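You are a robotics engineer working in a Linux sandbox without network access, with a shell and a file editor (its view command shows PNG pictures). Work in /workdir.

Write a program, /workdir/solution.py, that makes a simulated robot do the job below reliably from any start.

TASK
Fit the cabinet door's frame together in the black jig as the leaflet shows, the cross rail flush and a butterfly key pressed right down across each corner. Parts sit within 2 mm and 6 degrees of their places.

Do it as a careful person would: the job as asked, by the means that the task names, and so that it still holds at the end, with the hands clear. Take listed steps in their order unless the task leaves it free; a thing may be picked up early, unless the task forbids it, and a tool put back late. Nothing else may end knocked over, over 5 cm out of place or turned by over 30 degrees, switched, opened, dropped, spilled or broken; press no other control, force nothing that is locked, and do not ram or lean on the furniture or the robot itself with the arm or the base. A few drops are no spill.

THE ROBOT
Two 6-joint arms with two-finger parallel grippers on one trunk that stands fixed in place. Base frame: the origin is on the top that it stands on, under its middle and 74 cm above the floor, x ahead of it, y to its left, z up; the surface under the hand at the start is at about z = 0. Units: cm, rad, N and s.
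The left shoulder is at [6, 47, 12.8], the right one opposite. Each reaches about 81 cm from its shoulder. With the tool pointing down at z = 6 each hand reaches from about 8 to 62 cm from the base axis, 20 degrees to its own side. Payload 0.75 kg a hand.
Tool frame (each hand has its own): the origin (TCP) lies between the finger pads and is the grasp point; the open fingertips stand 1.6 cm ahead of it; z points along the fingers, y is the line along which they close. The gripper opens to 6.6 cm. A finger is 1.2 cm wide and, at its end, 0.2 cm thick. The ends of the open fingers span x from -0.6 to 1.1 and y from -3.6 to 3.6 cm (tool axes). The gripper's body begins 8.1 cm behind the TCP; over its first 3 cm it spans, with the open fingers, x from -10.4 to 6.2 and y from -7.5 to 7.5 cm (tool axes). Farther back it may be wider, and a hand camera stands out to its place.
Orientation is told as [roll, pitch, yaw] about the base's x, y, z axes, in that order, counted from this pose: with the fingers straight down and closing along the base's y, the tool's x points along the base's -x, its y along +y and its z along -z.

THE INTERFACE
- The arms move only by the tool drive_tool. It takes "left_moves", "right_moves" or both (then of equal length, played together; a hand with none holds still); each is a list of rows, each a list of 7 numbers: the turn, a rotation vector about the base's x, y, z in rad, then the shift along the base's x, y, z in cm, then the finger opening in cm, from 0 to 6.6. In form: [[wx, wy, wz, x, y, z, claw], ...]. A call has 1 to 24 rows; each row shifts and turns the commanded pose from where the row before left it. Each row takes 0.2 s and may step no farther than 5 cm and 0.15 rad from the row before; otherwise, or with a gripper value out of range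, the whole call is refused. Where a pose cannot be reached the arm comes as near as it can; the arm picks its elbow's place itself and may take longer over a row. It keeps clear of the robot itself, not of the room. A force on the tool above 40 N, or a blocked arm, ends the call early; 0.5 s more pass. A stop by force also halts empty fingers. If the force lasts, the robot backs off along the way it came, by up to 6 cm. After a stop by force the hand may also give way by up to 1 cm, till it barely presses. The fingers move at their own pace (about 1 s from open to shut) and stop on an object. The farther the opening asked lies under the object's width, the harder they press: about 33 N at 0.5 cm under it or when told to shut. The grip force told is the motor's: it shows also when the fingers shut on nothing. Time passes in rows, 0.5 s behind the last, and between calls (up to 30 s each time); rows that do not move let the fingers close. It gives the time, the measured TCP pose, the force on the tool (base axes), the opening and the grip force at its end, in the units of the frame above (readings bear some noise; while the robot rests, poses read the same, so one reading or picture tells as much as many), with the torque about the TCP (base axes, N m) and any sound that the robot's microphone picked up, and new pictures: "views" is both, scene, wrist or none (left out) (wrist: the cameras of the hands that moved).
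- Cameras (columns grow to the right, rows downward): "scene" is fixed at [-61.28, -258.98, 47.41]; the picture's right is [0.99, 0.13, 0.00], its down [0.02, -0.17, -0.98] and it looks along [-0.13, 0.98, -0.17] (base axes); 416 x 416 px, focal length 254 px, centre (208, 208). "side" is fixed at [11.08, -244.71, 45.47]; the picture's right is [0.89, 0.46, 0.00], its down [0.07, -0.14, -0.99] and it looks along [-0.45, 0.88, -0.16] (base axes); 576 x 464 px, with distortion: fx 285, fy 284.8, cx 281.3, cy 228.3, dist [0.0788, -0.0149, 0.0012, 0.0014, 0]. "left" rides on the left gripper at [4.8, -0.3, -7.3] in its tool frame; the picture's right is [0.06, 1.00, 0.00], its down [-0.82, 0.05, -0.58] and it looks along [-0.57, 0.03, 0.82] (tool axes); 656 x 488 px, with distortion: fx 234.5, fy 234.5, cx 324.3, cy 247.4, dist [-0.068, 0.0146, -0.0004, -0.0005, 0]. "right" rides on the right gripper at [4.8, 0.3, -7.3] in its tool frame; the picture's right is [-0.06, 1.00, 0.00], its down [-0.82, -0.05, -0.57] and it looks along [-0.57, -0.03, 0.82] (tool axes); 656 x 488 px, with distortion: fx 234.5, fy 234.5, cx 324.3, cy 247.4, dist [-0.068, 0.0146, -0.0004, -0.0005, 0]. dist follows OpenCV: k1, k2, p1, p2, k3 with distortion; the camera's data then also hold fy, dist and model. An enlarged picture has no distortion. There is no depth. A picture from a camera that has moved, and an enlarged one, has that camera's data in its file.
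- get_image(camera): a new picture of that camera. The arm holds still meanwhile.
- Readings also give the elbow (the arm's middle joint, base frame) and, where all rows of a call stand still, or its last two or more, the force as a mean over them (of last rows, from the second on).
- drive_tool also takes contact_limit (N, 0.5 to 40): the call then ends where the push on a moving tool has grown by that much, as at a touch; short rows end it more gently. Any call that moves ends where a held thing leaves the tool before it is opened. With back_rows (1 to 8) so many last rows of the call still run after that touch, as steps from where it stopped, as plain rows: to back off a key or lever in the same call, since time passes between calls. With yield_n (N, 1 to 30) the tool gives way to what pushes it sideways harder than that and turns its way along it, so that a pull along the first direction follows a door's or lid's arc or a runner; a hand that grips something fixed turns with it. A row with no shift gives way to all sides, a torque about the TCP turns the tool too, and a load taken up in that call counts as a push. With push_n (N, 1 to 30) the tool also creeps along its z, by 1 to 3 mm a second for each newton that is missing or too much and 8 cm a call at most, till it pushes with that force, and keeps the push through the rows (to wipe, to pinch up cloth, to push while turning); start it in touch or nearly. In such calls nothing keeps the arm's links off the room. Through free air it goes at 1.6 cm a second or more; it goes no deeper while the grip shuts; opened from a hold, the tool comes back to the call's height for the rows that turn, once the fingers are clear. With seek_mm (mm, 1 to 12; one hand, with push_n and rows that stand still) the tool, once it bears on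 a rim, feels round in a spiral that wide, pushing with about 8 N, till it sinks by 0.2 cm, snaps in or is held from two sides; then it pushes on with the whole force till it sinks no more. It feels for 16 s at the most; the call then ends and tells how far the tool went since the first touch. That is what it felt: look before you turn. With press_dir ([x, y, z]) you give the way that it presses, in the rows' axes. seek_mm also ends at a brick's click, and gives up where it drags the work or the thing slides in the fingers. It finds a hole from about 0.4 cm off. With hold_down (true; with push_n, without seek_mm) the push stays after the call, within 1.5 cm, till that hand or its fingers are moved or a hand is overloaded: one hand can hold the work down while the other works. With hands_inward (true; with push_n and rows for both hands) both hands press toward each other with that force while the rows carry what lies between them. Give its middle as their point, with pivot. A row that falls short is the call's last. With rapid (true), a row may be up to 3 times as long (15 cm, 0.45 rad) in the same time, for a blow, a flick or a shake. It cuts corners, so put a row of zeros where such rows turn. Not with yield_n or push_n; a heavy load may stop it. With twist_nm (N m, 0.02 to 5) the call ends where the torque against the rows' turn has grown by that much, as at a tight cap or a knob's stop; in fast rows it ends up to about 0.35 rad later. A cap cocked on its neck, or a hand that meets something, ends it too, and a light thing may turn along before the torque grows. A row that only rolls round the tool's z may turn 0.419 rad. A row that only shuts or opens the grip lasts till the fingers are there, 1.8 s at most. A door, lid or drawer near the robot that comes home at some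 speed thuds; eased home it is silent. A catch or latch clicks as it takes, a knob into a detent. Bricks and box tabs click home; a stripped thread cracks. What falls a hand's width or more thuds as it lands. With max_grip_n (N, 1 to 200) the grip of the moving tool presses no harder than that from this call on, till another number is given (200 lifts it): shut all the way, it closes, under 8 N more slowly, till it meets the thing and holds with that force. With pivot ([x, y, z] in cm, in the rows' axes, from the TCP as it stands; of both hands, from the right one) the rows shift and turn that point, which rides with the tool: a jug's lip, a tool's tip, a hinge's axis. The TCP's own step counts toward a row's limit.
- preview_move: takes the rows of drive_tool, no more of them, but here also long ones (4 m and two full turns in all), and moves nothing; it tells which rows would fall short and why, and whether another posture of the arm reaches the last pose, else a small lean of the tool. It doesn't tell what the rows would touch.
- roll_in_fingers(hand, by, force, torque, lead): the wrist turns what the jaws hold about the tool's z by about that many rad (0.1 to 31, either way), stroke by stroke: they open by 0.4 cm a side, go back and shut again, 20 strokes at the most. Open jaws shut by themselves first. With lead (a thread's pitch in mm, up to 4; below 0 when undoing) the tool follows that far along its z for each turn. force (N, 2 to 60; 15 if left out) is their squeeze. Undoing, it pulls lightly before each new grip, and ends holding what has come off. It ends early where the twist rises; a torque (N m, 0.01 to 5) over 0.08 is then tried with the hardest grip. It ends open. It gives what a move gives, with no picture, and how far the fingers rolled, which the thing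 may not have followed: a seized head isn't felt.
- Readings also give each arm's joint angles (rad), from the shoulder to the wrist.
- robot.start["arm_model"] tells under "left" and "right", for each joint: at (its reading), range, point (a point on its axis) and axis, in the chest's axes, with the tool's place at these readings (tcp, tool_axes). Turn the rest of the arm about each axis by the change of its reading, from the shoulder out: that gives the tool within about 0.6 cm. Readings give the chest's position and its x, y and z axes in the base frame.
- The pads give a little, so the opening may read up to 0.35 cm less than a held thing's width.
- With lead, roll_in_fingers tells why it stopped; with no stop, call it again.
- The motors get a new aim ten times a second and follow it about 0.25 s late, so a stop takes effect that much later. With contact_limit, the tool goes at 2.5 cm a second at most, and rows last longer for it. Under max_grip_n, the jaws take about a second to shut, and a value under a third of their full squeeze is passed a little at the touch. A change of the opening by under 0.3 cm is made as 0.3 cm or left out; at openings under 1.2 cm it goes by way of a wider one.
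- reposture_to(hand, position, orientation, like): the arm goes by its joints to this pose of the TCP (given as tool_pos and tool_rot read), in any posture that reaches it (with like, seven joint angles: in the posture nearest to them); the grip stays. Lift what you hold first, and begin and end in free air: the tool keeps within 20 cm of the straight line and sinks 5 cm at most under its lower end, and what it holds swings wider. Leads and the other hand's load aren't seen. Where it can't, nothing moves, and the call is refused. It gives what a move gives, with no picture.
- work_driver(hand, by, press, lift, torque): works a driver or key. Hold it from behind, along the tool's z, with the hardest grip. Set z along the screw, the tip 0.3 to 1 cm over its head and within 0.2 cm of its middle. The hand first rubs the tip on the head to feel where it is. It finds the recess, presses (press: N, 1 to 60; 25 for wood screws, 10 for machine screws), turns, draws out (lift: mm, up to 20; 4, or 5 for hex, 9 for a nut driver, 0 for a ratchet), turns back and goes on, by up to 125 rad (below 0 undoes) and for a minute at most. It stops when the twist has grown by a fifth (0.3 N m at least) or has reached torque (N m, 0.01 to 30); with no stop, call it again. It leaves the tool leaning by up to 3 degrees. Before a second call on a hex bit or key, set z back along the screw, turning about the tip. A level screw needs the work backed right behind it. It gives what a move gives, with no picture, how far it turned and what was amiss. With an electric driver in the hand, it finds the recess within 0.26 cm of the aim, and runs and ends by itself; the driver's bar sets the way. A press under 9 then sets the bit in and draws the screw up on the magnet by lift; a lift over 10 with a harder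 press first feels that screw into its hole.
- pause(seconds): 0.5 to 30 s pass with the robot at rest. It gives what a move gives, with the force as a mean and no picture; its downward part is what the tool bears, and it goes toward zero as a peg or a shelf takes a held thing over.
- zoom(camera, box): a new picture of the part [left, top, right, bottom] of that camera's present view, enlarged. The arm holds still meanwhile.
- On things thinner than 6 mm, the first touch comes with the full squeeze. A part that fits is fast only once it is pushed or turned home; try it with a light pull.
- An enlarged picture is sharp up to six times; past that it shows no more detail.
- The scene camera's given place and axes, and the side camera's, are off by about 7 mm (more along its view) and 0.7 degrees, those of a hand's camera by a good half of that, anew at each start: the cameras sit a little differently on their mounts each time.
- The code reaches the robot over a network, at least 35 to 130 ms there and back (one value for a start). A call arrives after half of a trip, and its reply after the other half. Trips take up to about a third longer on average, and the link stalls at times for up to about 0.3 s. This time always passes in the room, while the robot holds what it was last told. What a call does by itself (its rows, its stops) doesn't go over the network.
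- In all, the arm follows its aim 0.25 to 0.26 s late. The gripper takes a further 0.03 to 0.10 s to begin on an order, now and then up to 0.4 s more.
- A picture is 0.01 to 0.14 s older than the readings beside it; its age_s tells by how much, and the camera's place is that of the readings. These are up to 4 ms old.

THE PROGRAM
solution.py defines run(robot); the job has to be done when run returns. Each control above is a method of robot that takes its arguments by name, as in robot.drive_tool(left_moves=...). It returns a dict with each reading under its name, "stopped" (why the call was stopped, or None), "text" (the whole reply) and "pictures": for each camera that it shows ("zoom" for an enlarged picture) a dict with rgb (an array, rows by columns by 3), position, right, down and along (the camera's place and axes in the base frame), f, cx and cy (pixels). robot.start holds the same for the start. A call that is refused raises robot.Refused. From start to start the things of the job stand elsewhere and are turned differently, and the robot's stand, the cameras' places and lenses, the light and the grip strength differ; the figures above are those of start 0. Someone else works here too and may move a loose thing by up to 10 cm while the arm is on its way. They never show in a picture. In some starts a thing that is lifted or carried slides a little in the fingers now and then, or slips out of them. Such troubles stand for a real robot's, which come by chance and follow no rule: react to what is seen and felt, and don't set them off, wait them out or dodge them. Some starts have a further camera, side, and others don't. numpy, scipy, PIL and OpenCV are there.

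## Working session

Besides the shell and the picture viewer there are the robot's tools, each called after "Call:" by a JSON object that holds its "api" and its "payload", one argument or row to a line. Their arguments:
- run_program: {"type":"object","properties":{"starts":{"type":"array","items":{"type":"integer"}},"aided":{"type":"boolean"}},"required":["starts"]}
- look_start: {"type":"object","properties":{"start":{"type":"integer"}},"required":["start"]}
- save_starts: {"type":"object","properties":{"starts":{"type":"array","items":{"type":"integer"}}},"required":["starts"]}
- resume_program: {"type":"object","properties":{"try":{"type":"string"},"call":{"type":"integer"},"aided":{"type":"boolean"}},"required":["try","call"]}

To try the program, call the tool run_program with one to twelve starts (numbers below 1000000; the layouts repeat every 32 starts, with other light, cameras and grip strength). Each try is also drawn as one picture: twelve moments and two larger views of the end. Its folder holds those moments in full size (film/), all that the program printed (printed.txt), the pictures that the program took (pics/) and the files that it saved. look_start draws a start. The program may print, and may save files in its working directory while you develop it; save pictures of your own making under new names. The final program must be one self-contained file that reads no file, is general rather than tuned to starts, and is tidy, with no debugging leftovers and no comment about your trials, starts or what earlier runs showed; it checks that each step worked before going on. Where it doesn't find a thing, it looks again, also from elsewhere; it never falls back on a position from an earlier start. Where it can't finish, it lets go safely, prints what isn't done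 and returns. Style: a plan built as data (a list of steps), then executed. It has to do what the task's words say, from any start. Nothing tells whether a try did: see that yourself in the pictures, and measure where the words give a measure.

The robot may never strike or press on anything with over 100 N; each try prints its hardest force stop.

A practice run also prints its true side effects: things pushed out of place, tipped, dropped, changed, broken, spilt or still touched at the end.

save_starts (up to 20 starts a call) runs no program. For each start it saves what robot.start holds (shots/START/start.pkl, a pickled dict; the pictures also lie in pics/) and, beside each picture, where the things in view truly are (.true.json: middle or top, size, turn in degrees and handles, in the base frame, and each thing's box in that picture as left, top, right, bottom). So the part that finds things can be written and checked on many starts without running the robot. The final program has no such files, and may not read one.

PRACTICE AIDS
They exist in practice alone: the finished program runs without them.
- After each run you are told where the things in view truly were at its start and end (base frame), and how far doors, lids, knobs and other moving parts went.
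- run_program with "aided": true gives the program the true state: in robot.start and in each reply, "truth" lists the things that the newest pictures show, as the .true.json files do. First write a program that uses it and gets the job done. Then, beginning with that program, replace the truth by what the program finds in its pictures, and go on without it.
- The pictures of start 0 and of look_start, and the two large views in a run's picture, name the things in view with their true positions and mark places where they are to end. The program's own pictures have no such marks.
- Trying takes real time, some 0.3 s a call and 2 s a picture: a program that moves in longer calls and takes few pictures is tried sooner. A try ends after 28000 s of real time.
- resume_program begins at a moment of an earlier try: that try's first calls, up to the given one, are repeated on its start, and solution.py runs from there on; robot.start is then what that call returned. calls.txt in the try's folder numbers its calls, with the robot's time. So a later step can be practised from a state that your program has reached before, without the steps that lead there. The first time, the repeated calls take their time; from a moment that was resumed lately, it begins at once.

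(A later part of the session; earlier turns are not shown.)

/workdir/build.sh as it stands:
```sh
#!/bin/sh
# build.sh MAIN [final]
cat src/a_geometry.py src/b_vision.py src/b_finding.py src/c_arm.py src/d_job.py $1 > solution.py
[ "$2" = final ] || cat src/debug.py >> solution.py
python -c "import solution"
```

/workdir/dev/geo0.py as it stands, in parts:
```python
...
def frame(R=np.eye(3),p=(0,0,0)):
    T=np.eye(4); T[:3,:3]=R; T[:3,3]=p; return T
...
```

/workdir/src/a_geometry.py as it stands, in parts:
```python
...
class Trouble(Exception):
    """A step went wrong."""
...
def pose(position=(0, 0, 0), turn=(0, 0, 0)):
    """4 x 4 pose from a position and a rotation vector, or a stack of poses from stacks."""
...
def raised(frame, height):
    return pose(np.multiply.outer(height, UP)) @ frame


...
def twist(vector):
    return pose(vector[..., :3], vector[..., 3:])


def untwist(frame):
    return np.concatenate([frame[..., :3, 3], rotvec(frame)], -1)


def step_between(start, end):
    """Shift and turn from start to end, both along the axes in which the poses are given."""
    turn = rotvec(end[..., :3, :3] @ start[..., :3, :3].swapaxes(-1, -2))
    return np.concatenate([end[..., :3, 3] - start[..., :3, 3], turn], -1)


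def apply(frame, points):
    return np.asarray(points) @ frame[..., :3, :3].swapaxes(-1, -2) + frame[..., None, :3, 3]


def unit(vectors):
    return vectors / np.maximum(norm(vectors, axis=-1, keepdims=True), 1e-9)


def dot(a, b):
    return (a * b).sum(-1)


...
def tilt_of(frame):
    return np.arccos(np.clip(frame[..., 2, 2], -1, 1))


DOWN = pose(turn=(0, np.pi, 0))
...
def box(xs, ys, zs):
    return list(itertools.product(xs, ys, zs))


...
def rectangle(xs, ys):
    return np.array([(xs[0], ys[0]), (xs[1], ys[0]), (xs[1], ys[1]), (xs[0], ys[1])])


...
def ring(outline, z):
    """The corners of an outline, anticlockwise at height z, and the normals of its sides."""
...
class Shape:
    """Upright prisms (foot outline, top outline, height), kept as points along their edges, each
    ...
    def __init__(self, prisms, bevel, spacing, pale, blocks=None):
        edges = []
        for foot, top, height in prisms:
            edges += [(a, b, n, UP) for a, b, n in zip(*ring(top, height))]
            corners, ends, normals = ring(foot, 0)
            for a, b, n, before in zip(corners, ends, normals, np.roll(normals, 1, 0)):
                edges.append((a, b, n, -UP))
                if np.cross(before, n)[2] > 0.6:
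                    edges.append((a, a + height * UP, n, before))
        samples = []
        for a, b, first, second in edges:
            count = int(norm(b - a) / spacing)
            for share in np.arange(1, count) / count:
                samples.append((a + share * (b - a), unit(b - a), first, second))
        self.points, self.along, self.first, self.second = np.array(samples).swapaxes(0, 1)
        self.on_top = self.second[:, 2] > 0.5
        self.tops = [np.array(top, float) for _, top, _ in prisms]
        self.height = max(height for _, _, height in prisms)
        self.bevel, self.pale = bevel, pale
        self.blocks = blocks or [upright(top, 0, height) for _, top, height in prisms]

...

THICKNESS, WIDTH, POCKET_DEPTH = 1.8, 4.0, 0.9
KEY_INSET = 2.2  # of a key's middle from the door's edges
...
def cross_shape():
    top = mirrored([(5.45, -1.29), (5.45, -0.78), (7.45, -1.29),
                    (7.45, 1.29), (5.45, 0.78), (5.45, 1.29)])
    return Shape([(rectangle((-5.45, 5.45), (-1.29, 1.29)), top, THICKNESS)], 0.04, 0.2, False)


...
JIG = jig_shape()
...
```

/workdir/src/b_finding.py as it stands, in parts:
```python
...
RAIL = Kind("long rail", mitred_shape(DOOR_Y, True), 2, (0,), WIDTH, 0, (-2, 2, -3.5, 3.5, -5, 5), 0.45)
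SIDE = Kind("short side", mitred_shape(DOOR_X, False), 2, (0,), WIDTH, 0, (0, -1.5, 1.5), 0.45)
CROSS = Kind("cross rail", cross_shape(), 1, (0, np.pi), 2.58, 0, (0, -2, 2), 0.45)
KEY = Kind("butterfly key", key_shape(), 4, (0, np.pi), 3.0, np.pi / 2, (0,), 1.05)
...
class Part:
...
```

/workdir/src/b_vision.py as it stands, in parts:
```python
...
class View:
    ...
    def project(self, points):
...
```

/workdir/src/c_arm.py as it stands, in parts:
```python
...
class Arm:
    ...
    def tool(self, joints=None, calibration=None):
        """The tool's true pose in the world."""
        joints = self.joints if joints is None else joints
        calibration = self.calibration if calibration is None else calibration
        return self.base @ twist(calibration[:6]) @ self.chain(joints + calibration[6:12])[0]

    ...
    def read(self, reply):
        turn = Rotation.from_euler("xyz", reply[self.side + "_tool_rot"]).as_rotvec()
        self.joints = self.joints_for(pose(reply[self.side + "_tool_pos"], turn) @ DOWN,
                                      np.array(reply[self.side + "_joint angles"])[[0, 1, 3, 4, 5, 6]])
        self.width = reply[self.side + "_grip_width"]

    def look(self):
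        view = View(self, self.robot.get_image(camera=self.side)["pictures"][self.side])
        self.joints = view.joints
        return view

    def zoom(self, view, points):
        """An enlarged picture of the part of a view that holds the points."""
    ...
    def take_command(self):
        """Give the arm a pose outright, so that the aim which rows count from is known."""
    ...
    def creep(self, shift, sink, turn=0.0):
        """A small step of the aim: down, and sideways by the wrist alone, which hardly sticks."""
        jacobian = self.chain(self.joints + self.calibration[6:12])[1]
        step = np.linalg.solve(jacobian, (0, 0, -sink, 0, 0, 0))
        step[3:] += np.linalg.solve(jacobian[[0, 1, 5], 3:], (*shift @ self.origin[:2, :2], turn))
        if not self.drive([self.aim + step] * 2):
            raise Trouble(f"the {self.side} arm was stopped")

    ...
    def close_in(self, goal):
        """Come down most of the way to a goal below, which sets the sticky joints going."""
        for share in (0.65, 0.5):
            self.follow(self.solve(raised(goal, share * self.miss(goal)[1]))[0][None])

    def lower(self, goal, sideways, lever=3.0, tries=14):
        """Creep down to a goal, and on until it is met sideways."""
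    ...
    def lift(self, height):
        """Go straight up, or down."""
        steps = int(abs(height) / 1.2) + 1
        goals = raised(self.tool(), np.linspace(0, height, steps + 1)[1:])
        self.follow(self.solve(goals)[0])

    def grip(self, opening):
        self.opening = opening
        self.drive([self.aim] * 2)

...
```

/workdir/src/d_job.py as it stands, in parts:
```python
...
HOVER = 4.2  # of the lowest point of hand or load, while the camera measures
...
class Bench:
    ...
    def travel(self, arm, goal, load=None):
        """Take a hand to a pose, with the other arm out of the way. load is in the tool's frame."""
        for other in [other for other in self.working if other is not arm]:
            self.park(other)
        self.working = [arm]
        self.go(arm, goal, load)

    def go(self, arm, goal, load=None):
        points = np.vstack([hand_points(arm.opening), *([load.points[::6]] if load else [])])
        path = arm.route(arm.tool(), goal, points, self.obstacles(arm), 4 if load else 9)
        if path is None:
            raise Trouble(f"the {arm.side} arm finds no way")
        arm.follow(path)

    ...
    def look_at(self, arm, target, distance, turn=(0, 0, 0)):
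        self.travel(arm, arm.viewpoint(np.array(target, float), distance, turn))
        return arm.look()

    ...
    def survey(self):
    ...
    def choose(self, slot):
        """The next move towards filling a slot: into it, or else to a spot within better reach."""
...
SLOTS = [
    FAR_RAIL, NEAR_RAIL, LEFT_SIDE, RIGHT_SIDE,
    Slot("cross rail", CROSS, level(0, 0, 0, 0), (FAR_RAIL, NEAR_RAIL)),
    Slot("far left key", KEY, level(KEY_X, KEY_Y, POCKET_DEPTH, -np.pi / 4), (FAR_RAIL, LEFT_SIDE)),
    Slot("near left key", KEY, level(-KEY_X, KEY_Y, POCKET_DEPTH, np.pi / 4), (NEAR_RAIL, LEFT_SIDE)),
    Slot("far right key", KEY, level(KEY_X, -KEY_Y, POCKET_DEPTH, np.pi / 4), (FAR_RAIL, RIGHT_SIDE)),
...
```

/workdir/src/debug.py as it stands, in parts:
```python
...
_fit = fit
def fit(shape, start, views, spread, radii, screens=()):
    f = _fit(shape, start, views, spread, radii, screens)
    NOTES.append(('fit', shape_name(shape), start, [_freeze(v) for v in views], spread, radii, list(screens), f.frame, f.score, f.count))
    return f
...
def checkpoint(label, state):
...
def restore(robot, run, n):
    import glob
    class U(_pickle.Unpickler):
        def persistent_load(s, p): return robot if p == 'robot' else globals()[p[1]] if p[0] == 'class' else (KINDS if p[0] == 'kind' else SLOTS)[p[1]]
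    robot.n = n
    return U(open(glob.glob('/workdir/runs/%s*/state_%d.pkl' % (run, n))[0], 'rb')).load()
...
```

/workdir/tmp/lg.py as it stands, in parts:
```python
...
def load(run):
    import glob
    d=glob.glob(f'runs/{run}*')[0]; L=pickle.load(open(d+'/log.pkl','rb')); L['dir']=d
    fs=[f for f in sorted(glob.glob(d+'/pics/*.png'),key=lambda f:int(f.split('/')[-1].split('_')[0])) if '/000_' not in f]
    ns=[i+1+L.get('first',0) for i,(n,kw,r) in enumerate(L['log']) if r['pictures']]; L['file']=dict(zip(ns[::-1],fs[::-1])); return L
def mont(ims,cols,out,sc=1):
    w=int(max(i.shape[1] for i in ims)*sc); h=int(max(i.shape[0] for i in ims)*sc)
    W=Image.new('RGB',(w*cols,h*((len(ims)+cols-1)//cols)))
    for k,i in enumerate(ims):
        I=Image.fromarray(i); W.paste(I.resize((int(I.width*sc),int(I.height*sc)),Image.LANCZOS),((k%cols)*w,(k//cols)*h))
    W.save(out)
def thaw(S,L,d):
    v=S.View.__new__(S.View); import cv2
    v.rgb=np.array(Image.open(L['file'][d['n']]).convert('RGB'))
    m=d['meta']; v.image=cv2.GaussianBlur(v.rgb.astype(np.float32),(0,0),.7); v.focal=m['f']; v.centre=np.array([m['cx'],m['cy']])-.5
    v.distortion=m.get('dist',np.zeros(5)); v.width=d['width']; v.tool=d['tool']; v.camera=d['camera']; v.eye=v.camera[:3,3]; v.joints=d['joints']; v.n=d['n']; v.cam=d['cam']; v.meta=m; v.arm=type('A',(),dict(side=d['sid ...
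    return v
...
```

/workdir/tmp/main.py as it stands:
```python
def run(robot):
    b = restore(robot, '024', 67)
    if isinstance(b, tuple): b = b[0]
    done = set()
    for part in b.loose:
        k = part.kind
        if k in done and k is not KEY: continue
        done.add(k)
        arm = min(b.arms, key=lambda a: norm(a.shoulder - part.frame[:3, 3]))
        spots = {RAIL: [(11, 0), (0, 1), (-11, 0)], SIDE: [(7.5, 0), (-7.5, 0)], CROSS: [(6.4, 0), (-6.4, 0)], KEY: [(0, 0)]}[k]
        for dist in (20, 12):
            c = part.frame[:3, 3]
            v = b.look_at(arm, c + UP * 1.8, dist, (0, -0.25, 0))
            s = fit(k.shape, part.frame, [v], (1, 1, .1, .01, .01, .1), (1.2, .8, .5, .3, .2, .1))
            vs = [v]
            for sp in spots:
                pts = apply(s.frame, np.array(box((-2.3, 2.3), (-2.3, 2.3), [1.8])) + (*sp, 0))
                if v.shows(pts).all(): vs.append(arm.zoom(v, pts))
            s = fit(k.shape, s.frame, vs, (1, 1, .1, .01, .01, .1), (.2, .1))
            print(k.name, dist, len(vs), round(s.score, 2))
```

```bash
cd /workdir && cat > tmp/main0.py <<'E'
class Missing(Trouble):
    pass

def locate(b, arm, part):
    view = arm.look()
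    seen = fit(part.kind.shape, part.frame, [view], (1, 1, .3, .02, .02, .1), (1.2, .8, .5, .3, .2, .1))
    print('  pre %.2f' % seen.score, seen.count, step_between(part.frame, seen.frame)[[0, 1, 2, 5]])
    if seen.score < .7: raise Missing('not there')
    part.frame = seen.frame

def take(b, move):
    arm, part, kind = move.arm, move.part, move.part.kind
    arm.opening = kind.span + 1.4
    b.travel(arm, raised(part.frame, HOVER - part.frame[2, 3] - kind.grip_height) @ move.grasp)
    locate(b, arm, part)
    over = raised(part.frame @ move.grasp, kind.shape.height + .5 - kind.grip_height)
    arm.close_in(over); arm.lower(over, .2)
    locate(b, arm, part)
    goal = part.frame @ move.grasp
    arm.lower(raised(goal, kind.shape.height + .5 - kind.grip_height), .2)
    arm.lower(goal, .2)
    e = step_between(arm.tool(), goal)
    held = inv(arm.tool()) @ part.frame
    arm.grip(0)
    print('  at grasp', e[:3], 'width', arm.width)
    if abs(arm.width - kind.span) > .4:
        arm.grip(kind.span + 1.4); arm.lift(5); raise Missing('not gripped')
    b.loose.remove(part)
    arm.lift(HOVER - part.frame[2, 3])
    return Part(kind, held)

def gauge(b, arm, load, slot):
    view = arm.look(); shape = load.kind.shape
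    seen = max((fit(shape, raised(view.tool @ load.frame, -dz), [view], (.5, .5, .4, .08, .08, .08), (.5, .3, .2, .1)) for dz in (0, .5)), key=lambda f: f.score)
    views = [view]
    if load.kind is KEY:
        views.append(arm.zoom(view, np.vstack([apply(seen.frame, shape.points), apply(slot.frame, box((-2.5, 2.5), (-2.5, 2.5), [.9]))])))
        seen = fit(shape, seen.frame, views[1:], (.5, .5, .4, .08, .08, .08), (.2, .1, .05))
    new = inv(view.tool) @ seen.frame
    print('  held', round(seen.score, 2), seen.count, untwist(inv(load.frame) @ new))
    load.frame = new
    own = Part(load.kind, seen.frame).blocks
    jig = fit(JIG, np.eye(4), [view], (.12, .12, .12, .004, .004, .004), (.5, .3, .2, .1), own + [p for q in b.fitted.values() for p in q.blocks])
    print('  jig', round(jig.score, 2), jig.count, untwist(jig.frame))
    if not slot.sits_in: return jig.frame
    shifts = []
    for s in slot.sits_in:
        screens = own + [p for t, q in b.fitted.items() if t is not s for p in q.blocks] + JIG.blocks
        f = fit(s.kind.shape, jig.frame @ s.frame, views, (.2, .2, .1, .005, .005, .01), (.4, .25, .15, .08), screens)
        t = untwist(inv(slot.frame) @ f.frame @ inv(s.frame) @ slot.frame); shifts.append(t)
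        print('  ', s.name, round(f.score, 2), f.count, t)
    return slot.frame @ twist(np.mean(shifts, axis=0)) @ inv(slot.frame)

def seat(arm, load, target, rim, off=(0, 0), steps=30):
    def where(): return untwist(inv(target) @ arm.tool() @ load.frame)
    def at_(y, z): return target @ pose((off[0], off[1] + y, z)) @ inv(load.frame)
    out = -.35 * (load.kind is SIDE and rim > 0)
    over = at_(out, rim + .3)
    arm.close_in(over); arm.lower(over, .1 if out else .07)
    if out:
        arm.lower(at_(out, 1.4), .15); print('  window', where()[:3])
        arm.lower(at_(0, 1.35), .08); print('  in', where()[:3])
        rim = 1.0
    tight = np.array([1., 0]) if load.kind in (KEY, CROSS) else np.array([0, -1.]); other = tight[::-1]
    spots = itertools.cycle([off + .15 * (a * tight + c * other) for a, c in ((1, 0), (-1, 0), (0, 1), (0, -1), (1, .6), (-1, .6), (1, -.6), (-1, -.6))])
    pushed, lead, want, trace = 0, np.zeros(2), None, []
    for step in range(steps):
        at = where(); trace.append('%.1f,%.1f,%.1f%s' % (*at[:3] * 10, '' if want is None else '*'))
        if at[2] < .3 and pushed > .4: break
        if pushed < .4 and want is None or at[2] < .3:
            shift = .5 * (off - at[:2]) * (norm(lead) < .3) - (at[2] < .3) * lead
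        else:
            shift = 0
            if want is None or norm(lead) > .9 or dot(want - at[:2], way) < .03:
                want = next(spots); way = unit(want - at[:2]); shift = -lead
            shift = shift + .2 * unit(want - at[:2])
        sink = np.clip(.55 - pushed, -.2, .25)
        arm.creep(target[:2, :2] @ shift, sink)
        moved = where() - at; free = where()[2] > rim + .25
        pushed = 0 if free else max(0, pushed + sink + moved[2])
        lead = 0 * lead if free else lead + shift - moved[:2]
    print('  seat', len(trace), ' '.join(trace[-16:]), (at[3:] * 1000).round())
    return where()[2] < .3

def install(b, slot):
    while True:
        move = b.choose(slot); arm = move.arm
        print(slot.name, arm.side, round(move.cost, 1), 'lean %.2f' % tilt_of(move.grasp @ DOWN))
        try: load = take(b, move)
        except Missing as e:
            print(e); b.survey(); continue
        final = move.goal[2, 3] > -.5
        b.travel(arm, raised(move.goal, HOVER - move.goal[2, 3]) @ inv(load.frame), load)
        if final: break
        seat(arm, load, move.goal, 0)
        b.loose.append(Part(load.kind, arm.tool() @ load.frame))
        arm.grip(load.kind.span + 1); arm.lift(5)
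    world = gauge(b, arm, load, slot)
    checkpoint(slot.name, (b, arm, load, move, world))
    finish(b, arm, load, move, world, slot)

def finish(b, arm, load, move, world, slot):
    rim = {RAIL: 1.0, SIDE: 1.8, CROSS: 1.8, KEY: .9}[load.kind]
    for attempt in range(3):
        if seat(arm, load, world @ move.goal, rim): break
        arm.lift(2); b.go(arm, raised(move.goal, HOVER - move.goal[2, 3]) @ inv(load.frame))
        world = gauge(b, arm, load, slot)
    else: raise Trouble('not seated')
    arm.grip(load.kind.span + .6)
    arm.lift(5)
    b.fitted[slot] = Part(load.kind, move.goal)
E
cat tmp/main0.py - > tmp/main.py <<'E'
def run(robot):
    b = restore(robot, '024', 67)
    if isinstance(b, tuple): b = b[0]
    for slot in SLOTS[:6]: install(b, slot)
    b.look_at(b.arms[1], (0, 0, 0), 22)
E
./build.sh tmp/main.py
```

```text
(no output)
```

Call:
{"api": "resume_program", "payload": {
  "try": "024_start0",
  "call": 67,
  "aided": true
}}

```text
start 0: the program ran to its end; ended at 609 s after 389 calls; force stops 0; side effects: none; picture: runs/027_start0/film.png
truly, at the start (base frame, cm): long maple rail middle [34.6, 17.5, 0.9], turned 175.0 degrees; long maple rail middle [37.6, 25.2, 0.9], turned 1.0 degrees; short maple side middle [28.0, -26.0, 0.9], turned -5.0 degrees; short maple side middle [39.4, -33.7, 0.9], turned 172.0 degrees; walnut cross rail middle [28.7, 37.5, 0.9], turned 178.0 degrees; walnut butterfly key middle [25.3, -38.2, 1.0], turned 110.0 degrees; walnut butterfly key middle [22.2, -44.6, 1.0], turned 51.0 degrees; walnut butterfly key middle [35.6, -47.4, 1.0], turned 120.0 degrees; walnut butterfly key middle [43.2, -39.6, 1.0], turned 5.0 degrees; cabinet door leaflet middle [62.0, -3.3,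 13.3], turned -89.0 degrees
truly, at the end (base frame, cm): long maple rail middle [28.5, -5.1, 2.4], turned -90.0 degrees; long maple rail middle [43.5, -5.1, 2.4], turned 90.0 degrees; short maple side middle [36.0, -16.0, 2.4], turned 0.0 degrees; short maple side middle [35.9, 6.0, 2.4], turned 180.0 degrees; walnut cross rail middle [36.0, -5.1, 2.4], turned -180.0 degrees; walnut butterfly key middle [25.3, -38.2, 1.0], turned 110.0 degrees; walnut butterfly key middle [22.2, -44.6, 1.0], turned 51.0 degrees; walnut butterfly key middle [35.6, -47.4, 1.0], turned 120.0 degrees; walnut butterfly key middle [43.2, 5.8, 3.1], turned 135.0 degrees; worn sanding sleeve middle [38.0, 61.0, 12.4], turned -90.0 degrees; cabinet door leaflet middle [62.0, -3.3, 13.3], turned -89.0 degrees; new sanding sleeve middle [31.0, 43.5, 3.8], turned -90.0 degrees; blue scrap tray middle [34.0, 83.5, 1.8], turned -90.0 degrees
9.0 0.1,-0.1,6.5 0.3,-0.2,5.9 0.3,-0.2,5.0 0.2,-0.7,1.7* 0.2,-0.5,1.4* [ 33. -16.  -4.]
cross rail left 1.6 lean 0.15
  pre 0.96 168 [-0.05  -0.079 -0.006 -0.004]
  pre 0.93 168 [ 0.039  0.028 -0.024  0.001]
  at grasp [ 0.039 -0.03  -0.075] width 2.48
  held 0.73 153 [ 0.025 -0.091  0.03  -0.008 -0.048 -0.011]
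  jig 0.98 62 [-0.031  0.005  0.015  0.001  0.     0.001]
   far rail 1.0 11 [-0.034 -0.001  0.014  0.001  0.     0.002]
   near rail 1.0 116 [-0.072  0.007  0.038  0.     0.001 -0.001]
== checkpoint cross rail call 319
  seat 30 -1.0,0.4,13.5* -1.0,-1.2,14.1* 0.8,1.2,14.9* 0.5,1.0,14.4* 0.4,-0.6,12.9* 0.7,-4.3,13.1* 0.9,-3.8,13.8* 0.8,-1.2,13.5* 0.9,0.1,15.9* 1.2,2.4,17.6* -0.8,2.2,16.6* -2.4,-1.3,16.8* -1.3,-1.1,17.5* -0.0,-0.8,16.9* 0.9,-0.8,16.6* 1.4,-2.2,16.4* [  6. -13.  10.]
  held 0.76 153 [-0.026 -0.042  0.013 -0.031  0.022  0.003]
  jig 0.93 60 [-0.021 -0.003  0.029  0.001  0.     0.001]
   far rail 1.0 7 [-0.032 -0.009  0.025  0.001  0.     0.002]
   near rail 1.0 120 [-0.068  0.002  0.043  0.001  0.     0.   ]
  seat 30 -0.6,0.6,13.9* -0.5,0.9,12.8* -0.6,0.9,13.0* -0.8,0.2,13.8* -1.0,0.3,14.3* 0.6,0.2,12.6* 0.5,4.4,14.2* 0.9,2.8,14.2* 0.8,2.6,14.5* 0.5,-0.4,14.9* 0.2,-3.9,15.2* 0.8,-1.1,15.9* 1.3,-1.0,17.3* 1.8,0.6,18.1* 1.3,1.0,19.4* -0.7,0.2,19.9* [13.  8.  5.]
  held 0.73 153 [ 0.002  0.016 -0.007  0.012  0.002  0.001]
  jig 0.97 59 [-0.018 -0.01   0.008  0.    -0.     0.001]
   far rail 1.0 8 [-0.015 -0.009  0.009  0.    -0.     0.001]
   near rail 1.0 115 [-0.063  0.106  0.024  0.     0.     0.001]
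  seat 17 0.5,-0.2,15.3 -0.3,1.5,10.1 0.1,0.6,9.8 -0.0,1.0,9.4 0.1,1.4,8.2* 0.2,1.4,8.0* 1.0,-0.5,7.9* -0.1,0.6,7.9* -0.4,1.4,6.1* -0.4,0.8,5.6* -0.4,0.8,5.6* -0.3,-0.2,5.0* -0.5,0.5,3.7* 0.4,1.7,1.7* 0.4,1.8,0.0* 0.4,1.9,0.1* [0. 4. 1.]
far left key right 2.2 lean 0.45
  pre 0.97 122 [ 0.108 -0.01   0.015  0.004]
  pre 1.00 122 [-0.02  -0.037 -0.007  0.001]
  at grasp [-0.056  0.051 -0.012] width 2.87
  held 0.9 69 [ 0.07  -0.103  0.001  0.15   0.011 -0.016]
  jig 0.98 53 [-0.018  0.011  0.01   0.001 -0.001 -0.   ]
   far rail 0.92 200 [ 0.067 -0.039  0.048  0.001 -0.001 -0.001]
   left side 0.99 188 [-0.025  0.053  0.045  0.001  0.001 -0.001]
== checkpoint far left key call 435
  seat 15 0.3,0.7,12.3 0.5,0.3,12.0 0.5,-0.2,12.0 0.8,-0.4,11.2 1.2,-1.0,11.5 -1.1,-1.6,11.5 -1.2,-1.2,9.6 0.1,-0.5,8.1 0.6,-0.9,7.3 1.1,-0.9,5.3 1.1,-1.0,4.2 1.1,-0.8,3.6* 1.1,-0.7,3.3* 1.0,-0.7,3.1* 1.1,-0.8,2.8* [ -7. -40. -12.]
calls 456 real 282 s, cpu 11 s
```

```bash
cd /workdir && head -c -2300 runs/027_start0/printed.txt | cut -c1-300; python tmp/ov.py 027 300 460 1 3
```

```text
far rail left 2.0 lean 0.30
  pre 1.00 243 [ 0.1    0.084 -0.057 -0.   ]
  pre 1.00 224 [ 0.017  0.045 -0.006 -0.   ]
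  at grasp [0.018 0.033 0.192] width 3.93
  held 0.93 181 [ 0.145  0.043 -0.314  0.001 -0.067  0.002]
  jig 0.88 67 [-0.043  0.065 -0.038  0.     0.     0.002]
== checkpoint far rail call 85
  seat 11 -0.2,-0.8,12.9 0.7,0.0,12.4 0.4,-0.4,12.6 -1.0,-1.0,12.7 -1.2,-0.9,10.8 -0.2,0.5,8.4 -0.4,0.1,7.9 -0.4,0.2,4.9 -0.8,0.1,4.8 -0.2,0.3,1.6* -0.8,0.4,0.9* [-14.  14.  -1.]
near rail left 0.6 lean 0.15
  pre 1.00 255 [-0.056  0.057 -0.049 -0.001]
  pre 0.01 249 [ 0.073 -0.115  0.345  0.009]
not there
found 8 tall 2
near rail left 0.6 lean 0.15
  pre 1.00 253 [ 0.13   0.082 -0.023 -0.001]
  pre 0.96 251 [-0.017  0.015  0.001  0.   ]
  at grasp [-0.038  0.037 -0.089] width 3.93
  held 0.82 221 [-0.034  0.101 -0.004  0.001 -0.003  0.006]
  jig 0.93 75 [-0.026 -0.076  0.027 -0.002  0.002 -0.001]
== checkpoint near rail call 173
  seat 13 -0.9,0.1,9.0 0.8,0.8,8.5 1.0,0.8,8.0 1.4,0.8,7.6 2.4,0.8,6.2* 2.4,0.9,5.8* 0.9,0.8,5.6* -0.7,0.4,5.0* -0.7,0.4,5.0* -0.8,0.5,5.3* 2.2,1.2,4.7* 2.1,1.2,3.0* 1.8,1.1,2.6* [  5. -17.   6.]
left side right 1.9 lean 0.30
  pre 1.00 230 [ 0.027  0.003  0.029 -0.   ]
  pre 1.00 220 [-0.026  0.019  0.011 -0.   ]
  at grasp [ 0.036  0.018 -0.057] width 3.89
  held 0.87 171 [ 0.103  0.075 -0.004  0.003  0.002  0.001]
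  jig 0.99 81 [ 0.061 -0.031  0.009 -0.001 -0.     0.   ]
== checkpoint left side call 222
  window [ 0.043 -0.364  1.131]
  in [0.024 0.084 1.258]
  seat 20 -1.1,0.1,7.4 0.7,0.7,7.1 0.5,0.8,4.1 0.5,0.6,4.2 0.5,0.6,4.1* 0.5,0.5,4.1* 0.5,0.5,4.0* 0.5,0.5,3.9* 0.2,0.4,3.6* 0.0,0.9,3.9* 0.2,1.1,3.5* 0.3,1.0,3.5* 0.8,1.2,4.0* 0.7,1.2,3.6* 0.7,1.0,4.1* 0.2,0.7,2.6* [30. 24.  1.]
right side right 0.0 lean 0.00
  pre 1.00 219 [-0.017  0.07  -0.008  0.   ]
  pre 1.00 203 [ 0.002 -0.03   0.004 -0.   ]
  at grasp [ 0.015 -0.042 -0.1  ] width 3.89
  held 0.76 161 [-0.048  0.077  0.058 -0.002  0.001  0.003]
  jig 0.84 75 [-0.004  0.034 -0.013  0.002 -0.001  0.   ]
== checkpoint right side call 278
  window [ 0.018 -0.304  1.415]
  in [-0.001 -0.     1.204]
  seat 8 -0.0,-0.0,12.0 -0.2,-0.2,11.1 0.1,-0.1,9.0 0.1,-0.1,6.5 0.3,-0.2,5.9 0.3,-0.2,5.0 0.2,-0.7,1.7* 0.2,-0.5,1.4* [ 33. -16.  -4.]
cross rail left 1.6 lean 0.15
  pre 0.96 168 [-0.05  -0.079 -0.006 -0.004]
  pre 0.93 168 [ 0.039  0.028 -0.024 
```

View /workdir/tmp/a.png

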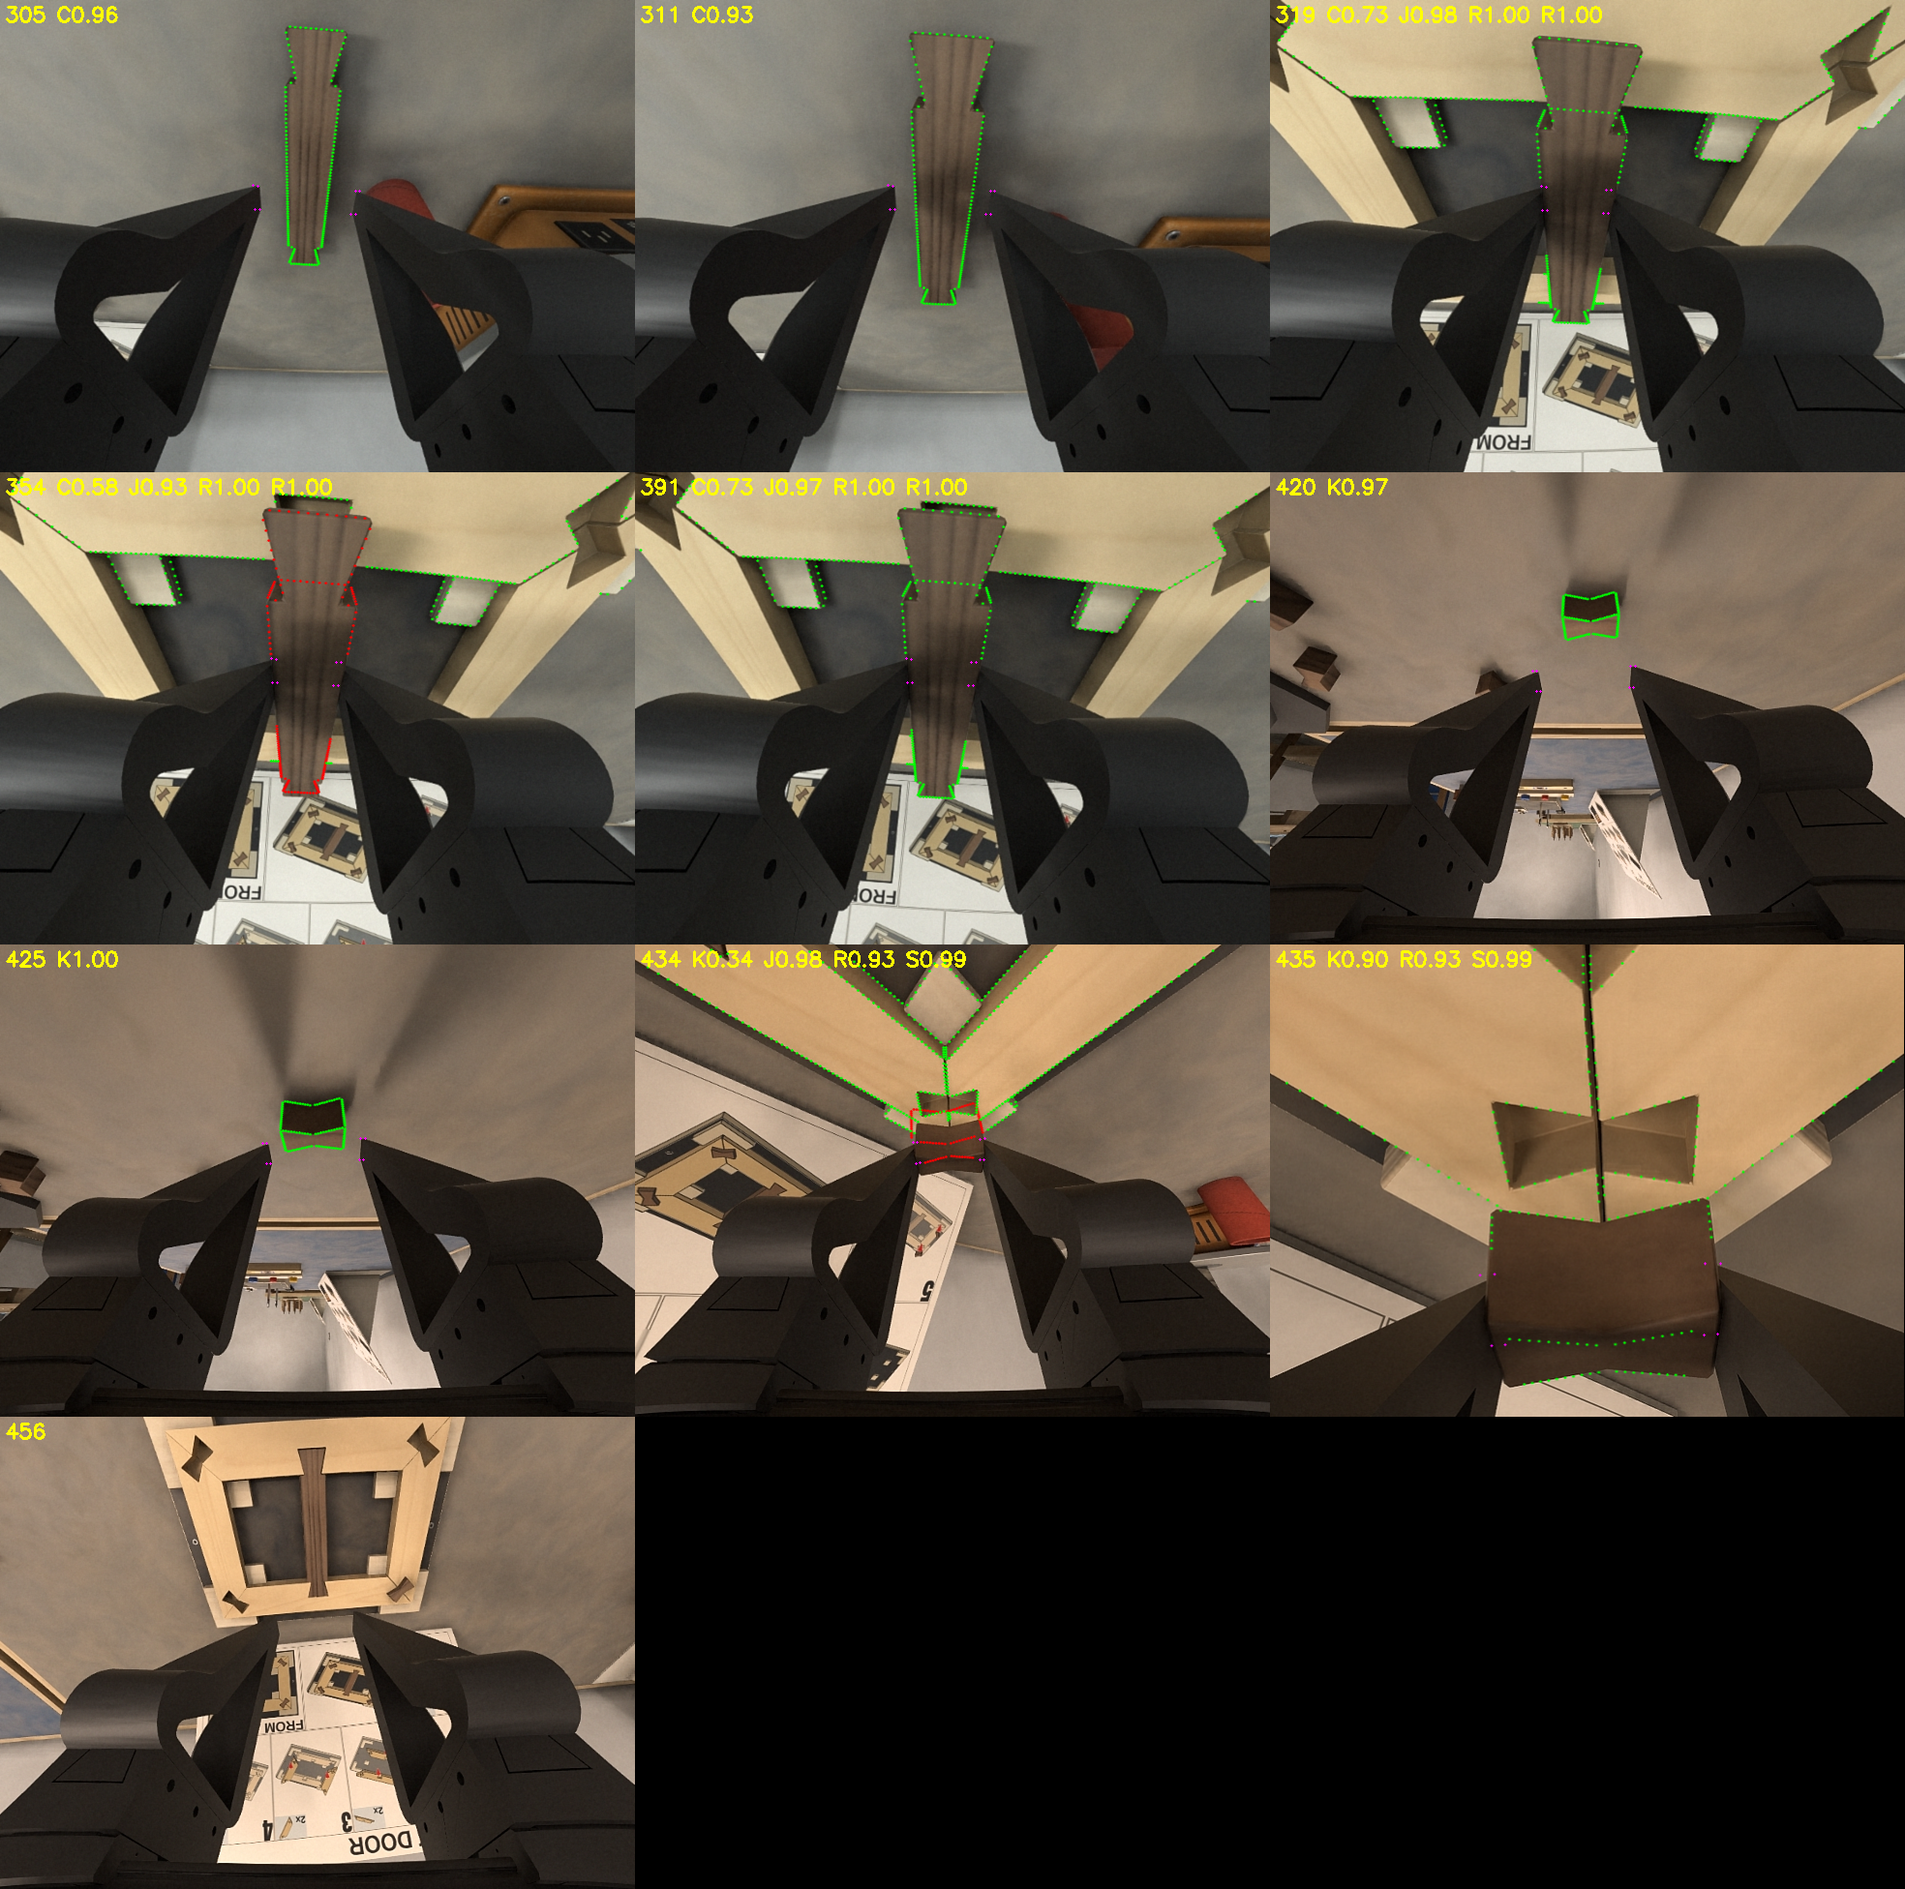

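```bash
cd /workdir && cat > tmp/z5.py <<'E'
import sys; sys.path[:0]=['tmp']
from lg import *; import solution as S, cv2
ims=[]
L=load('026')
for n in L['notes']:
    if n[0]=='fit' and len(n[3])>1:
        k=getattr(S,n[1]); sh=k.shape; vs=[thaw(S,L,d) for d in n[3]]
        if not set(v.n for v in vs)&{75,76,83,90,97,103,115}: continue
        fr=S._fit(sh,n[7],vs,(1,1,.1,.01,.01,.1),(.3,.2,.1,.07)).frame
        for v in vs[1:]:
            im=v.rgb.copy(); 
            if n[1] in('KEY','CROSS'): im=(255*(im/255.)**.55).astype(np.uint8)
            o=sh.tops[0]
            for z,col in ((sh.height,(0,255,0)),(.9,(255,0,0)),(.6,(0,128,255)),(0,(255,255,0))):
                if z==0 and n[1] in('RAIL','SIDE'): continue
                for u in v.project(S.apply(fr,np.c_[o,np.full(len(o),z)])):
                    if abs(u).max()<2000: cv2.circle(im,tuple(np.round(u*16).astype(int)),32,col,-1,cv2.LINE_AA,4)
            ims.append(im)
mont(ims,3,'tmp/a.png',1)
E
python tmp/z5.py
```

```text
(no output)
```

View /workdir/tmp/a.png

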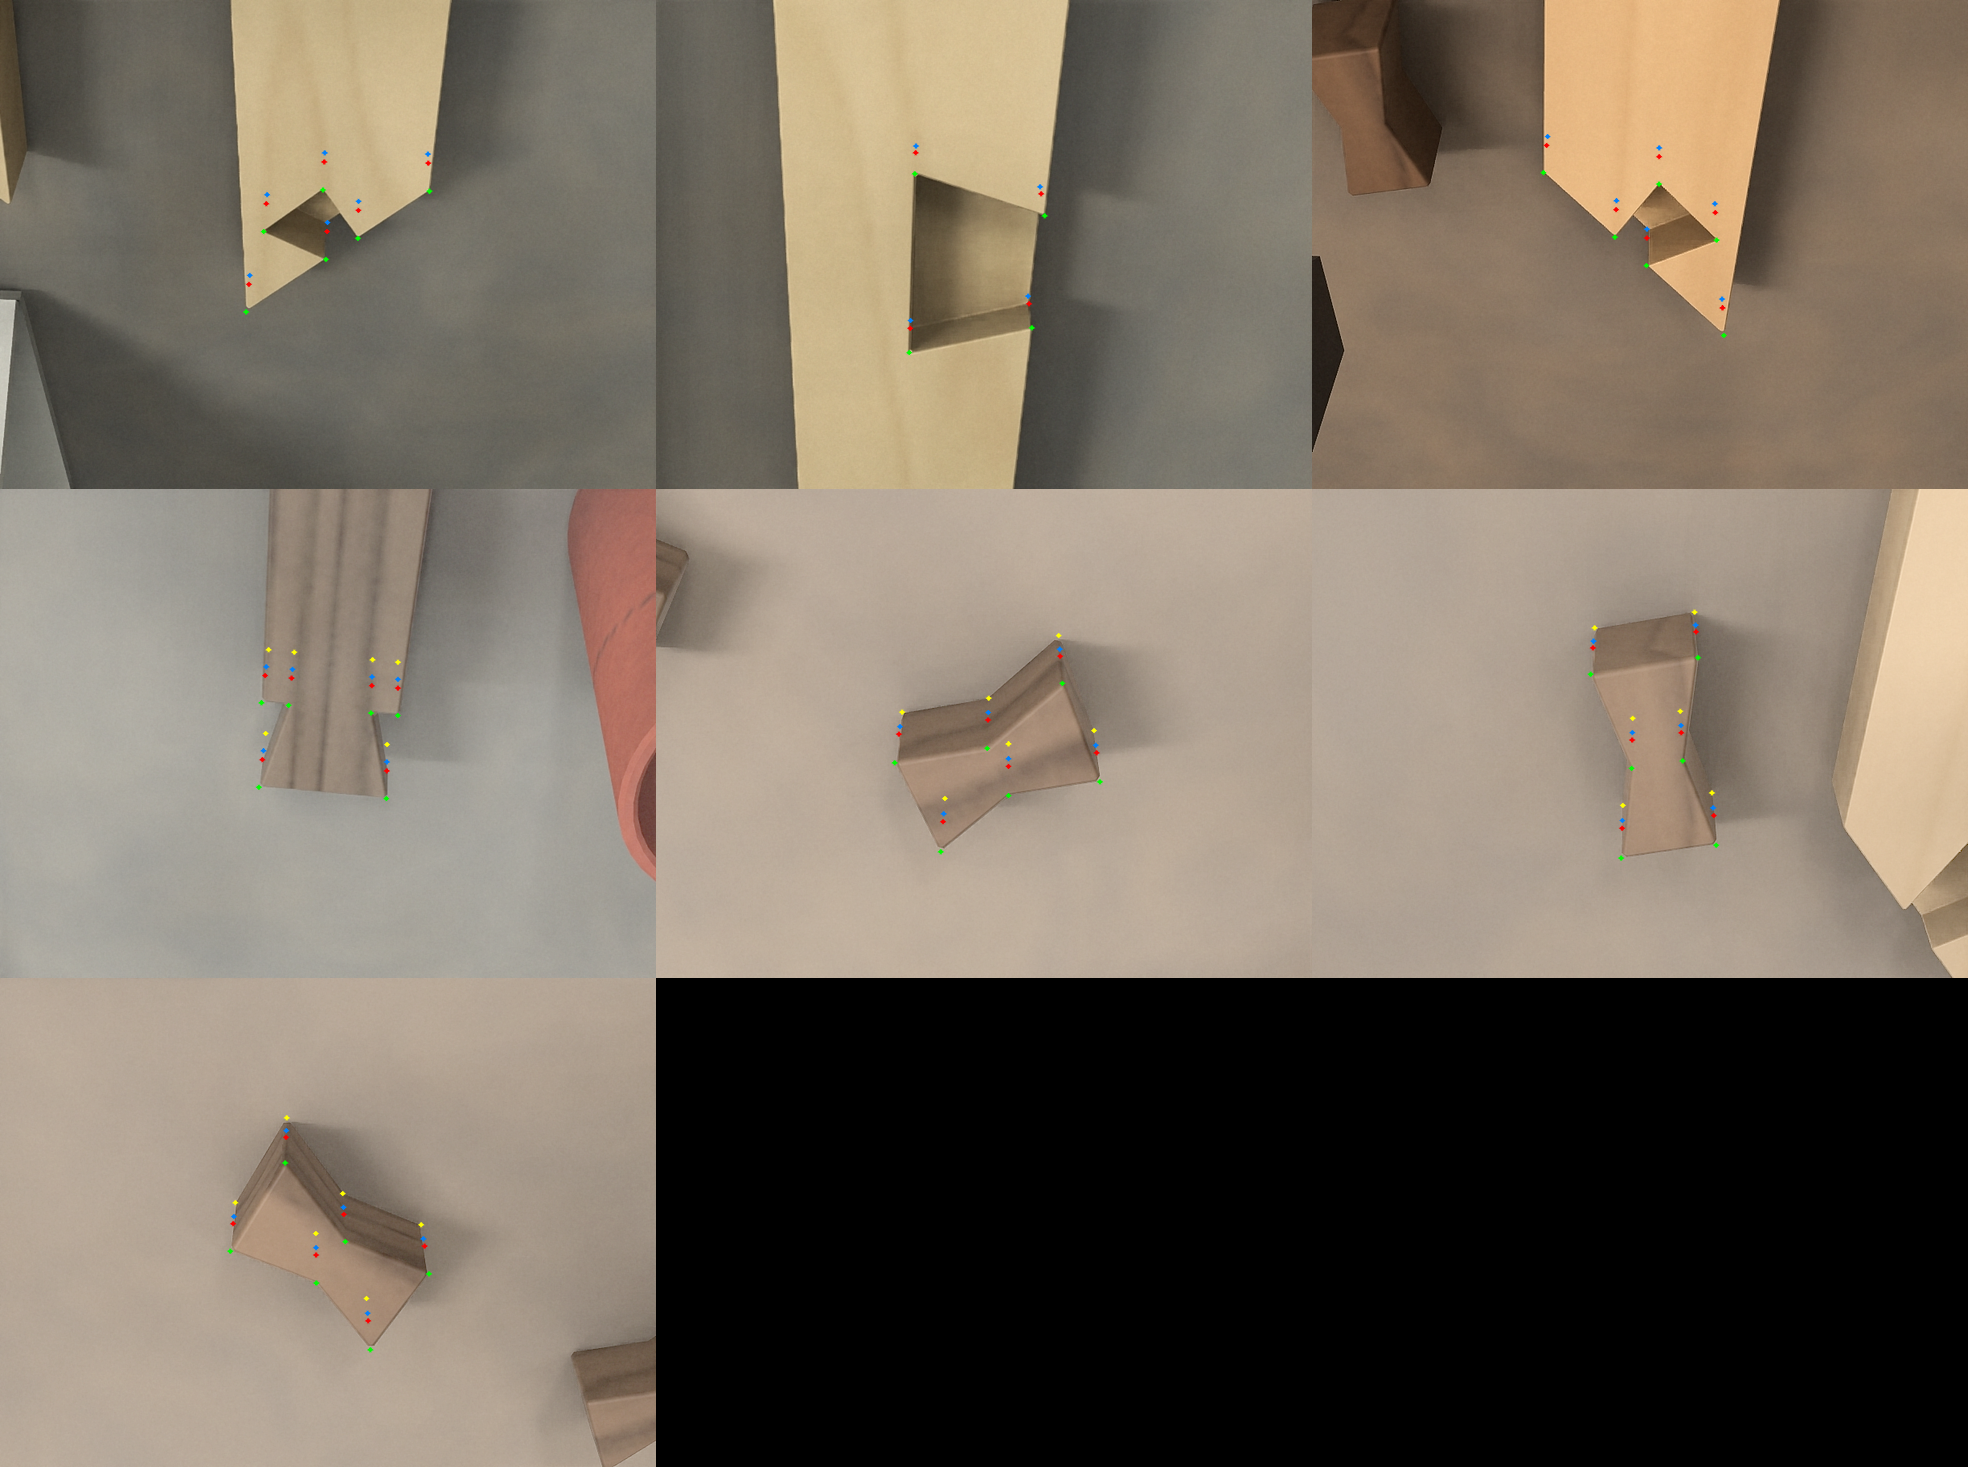

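```bash
cd /workdir && python - <<'E'
s=open('src/a_geometry.py').read()
s=s.replace("THICKNESS, WIDTH, POCKET_DEPTH = 1.8, 4.0, 0.9","THICKNESS, WIDTH, POCKET_FLOOR = 1.8, 4.0, 0.6")
s=s.replace("""        self.on_top = self.second[:, 2] > 0.5
""","""        self.on_top = self.second[:, 2] > 0.5
""")
s=s.replace("""            corners, ends, normals = ring(foot, 0)
""","""            corners, ends, normals = ring(foot, 0) if len(foot) else ((), (), np.zeros((0, 3)))
""")
s=s.replace("Shape([(rectangle((-5.45, 5.45), (-1.29, 1.29)), top, THICKNESS)], 0.04, 0.2, False)","Shape([((), top, THICKNESS)], 0.04, 0.2, False)")
open('src/a_geometry.py','w').write(s)
s=open('src/d_job.py').read()
s=s.replace("POCKET_DEPTH","POCKET_FLOOR")
open('src/d_job.py','w').write(s)
E
cat tmp/main0.py - > tmp/main.py <<'E'
def spiral(arm, radius, force, turns=3, n=24):
    t = np.arange(n + 1) / n
    r = radius * np.minimum(np.minimum(t * 1.3, 1), (1 - t) * 12)
    pts = np.c_[r * np.cos(2 * np.pi * turns * t), r * np.sin(2 * np.pi * turns * t)]
    rows = [[0, 0, 0, *map(float, d), 0, float(arm.opening)] for d in np.diff(pts, axis=0)]
    r = arm.robot.drive_tool(**{arm.side + '_moves': rows}, push_n=force, press_dir=[0, 0, -1])
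    arm.read(r); return r
def run(robot):
    b, arm, load, move, world = restore(robot, '027', 319)
    slot = SLOTS[4]
    for off, force, radius in (((0, 0), 2, .3), ((.2, 0), 2, .4), ((0, .2), 2, .4), ((-.2, -.2), 1, .5), ((.2, .2), 4, .5)):
        target = world @ move.goal
        def where(): return untwist(inv(target) @ arm.tool() @ load.frame)
        over = target @ pose((*off, 2.1)) @ inv(load.frame)
        arm.close_in(over); arm.lower(over, .07); a = where()
        t0 = robot.log[-1][2]['time']
        r = spiral(arm, radius, force)
        print(off, force, a[:3], '->', where(), 'dt %.1f' % (r['time'] - t0), r['stopped'], [l for l in r['text'].split('\n') if ':' not in l[:22]][:2])
        arm.aim = arm.joints; arm.lift(3); arm.take_command()
        b.go(arm, raised(move.goal, HOVER - move.goal[2, 3]) @ inv(load.frame))
        world = gauge(b, arm, load, slot)
E
./build.sh tmp/main.py
```

```text
(no output)
```

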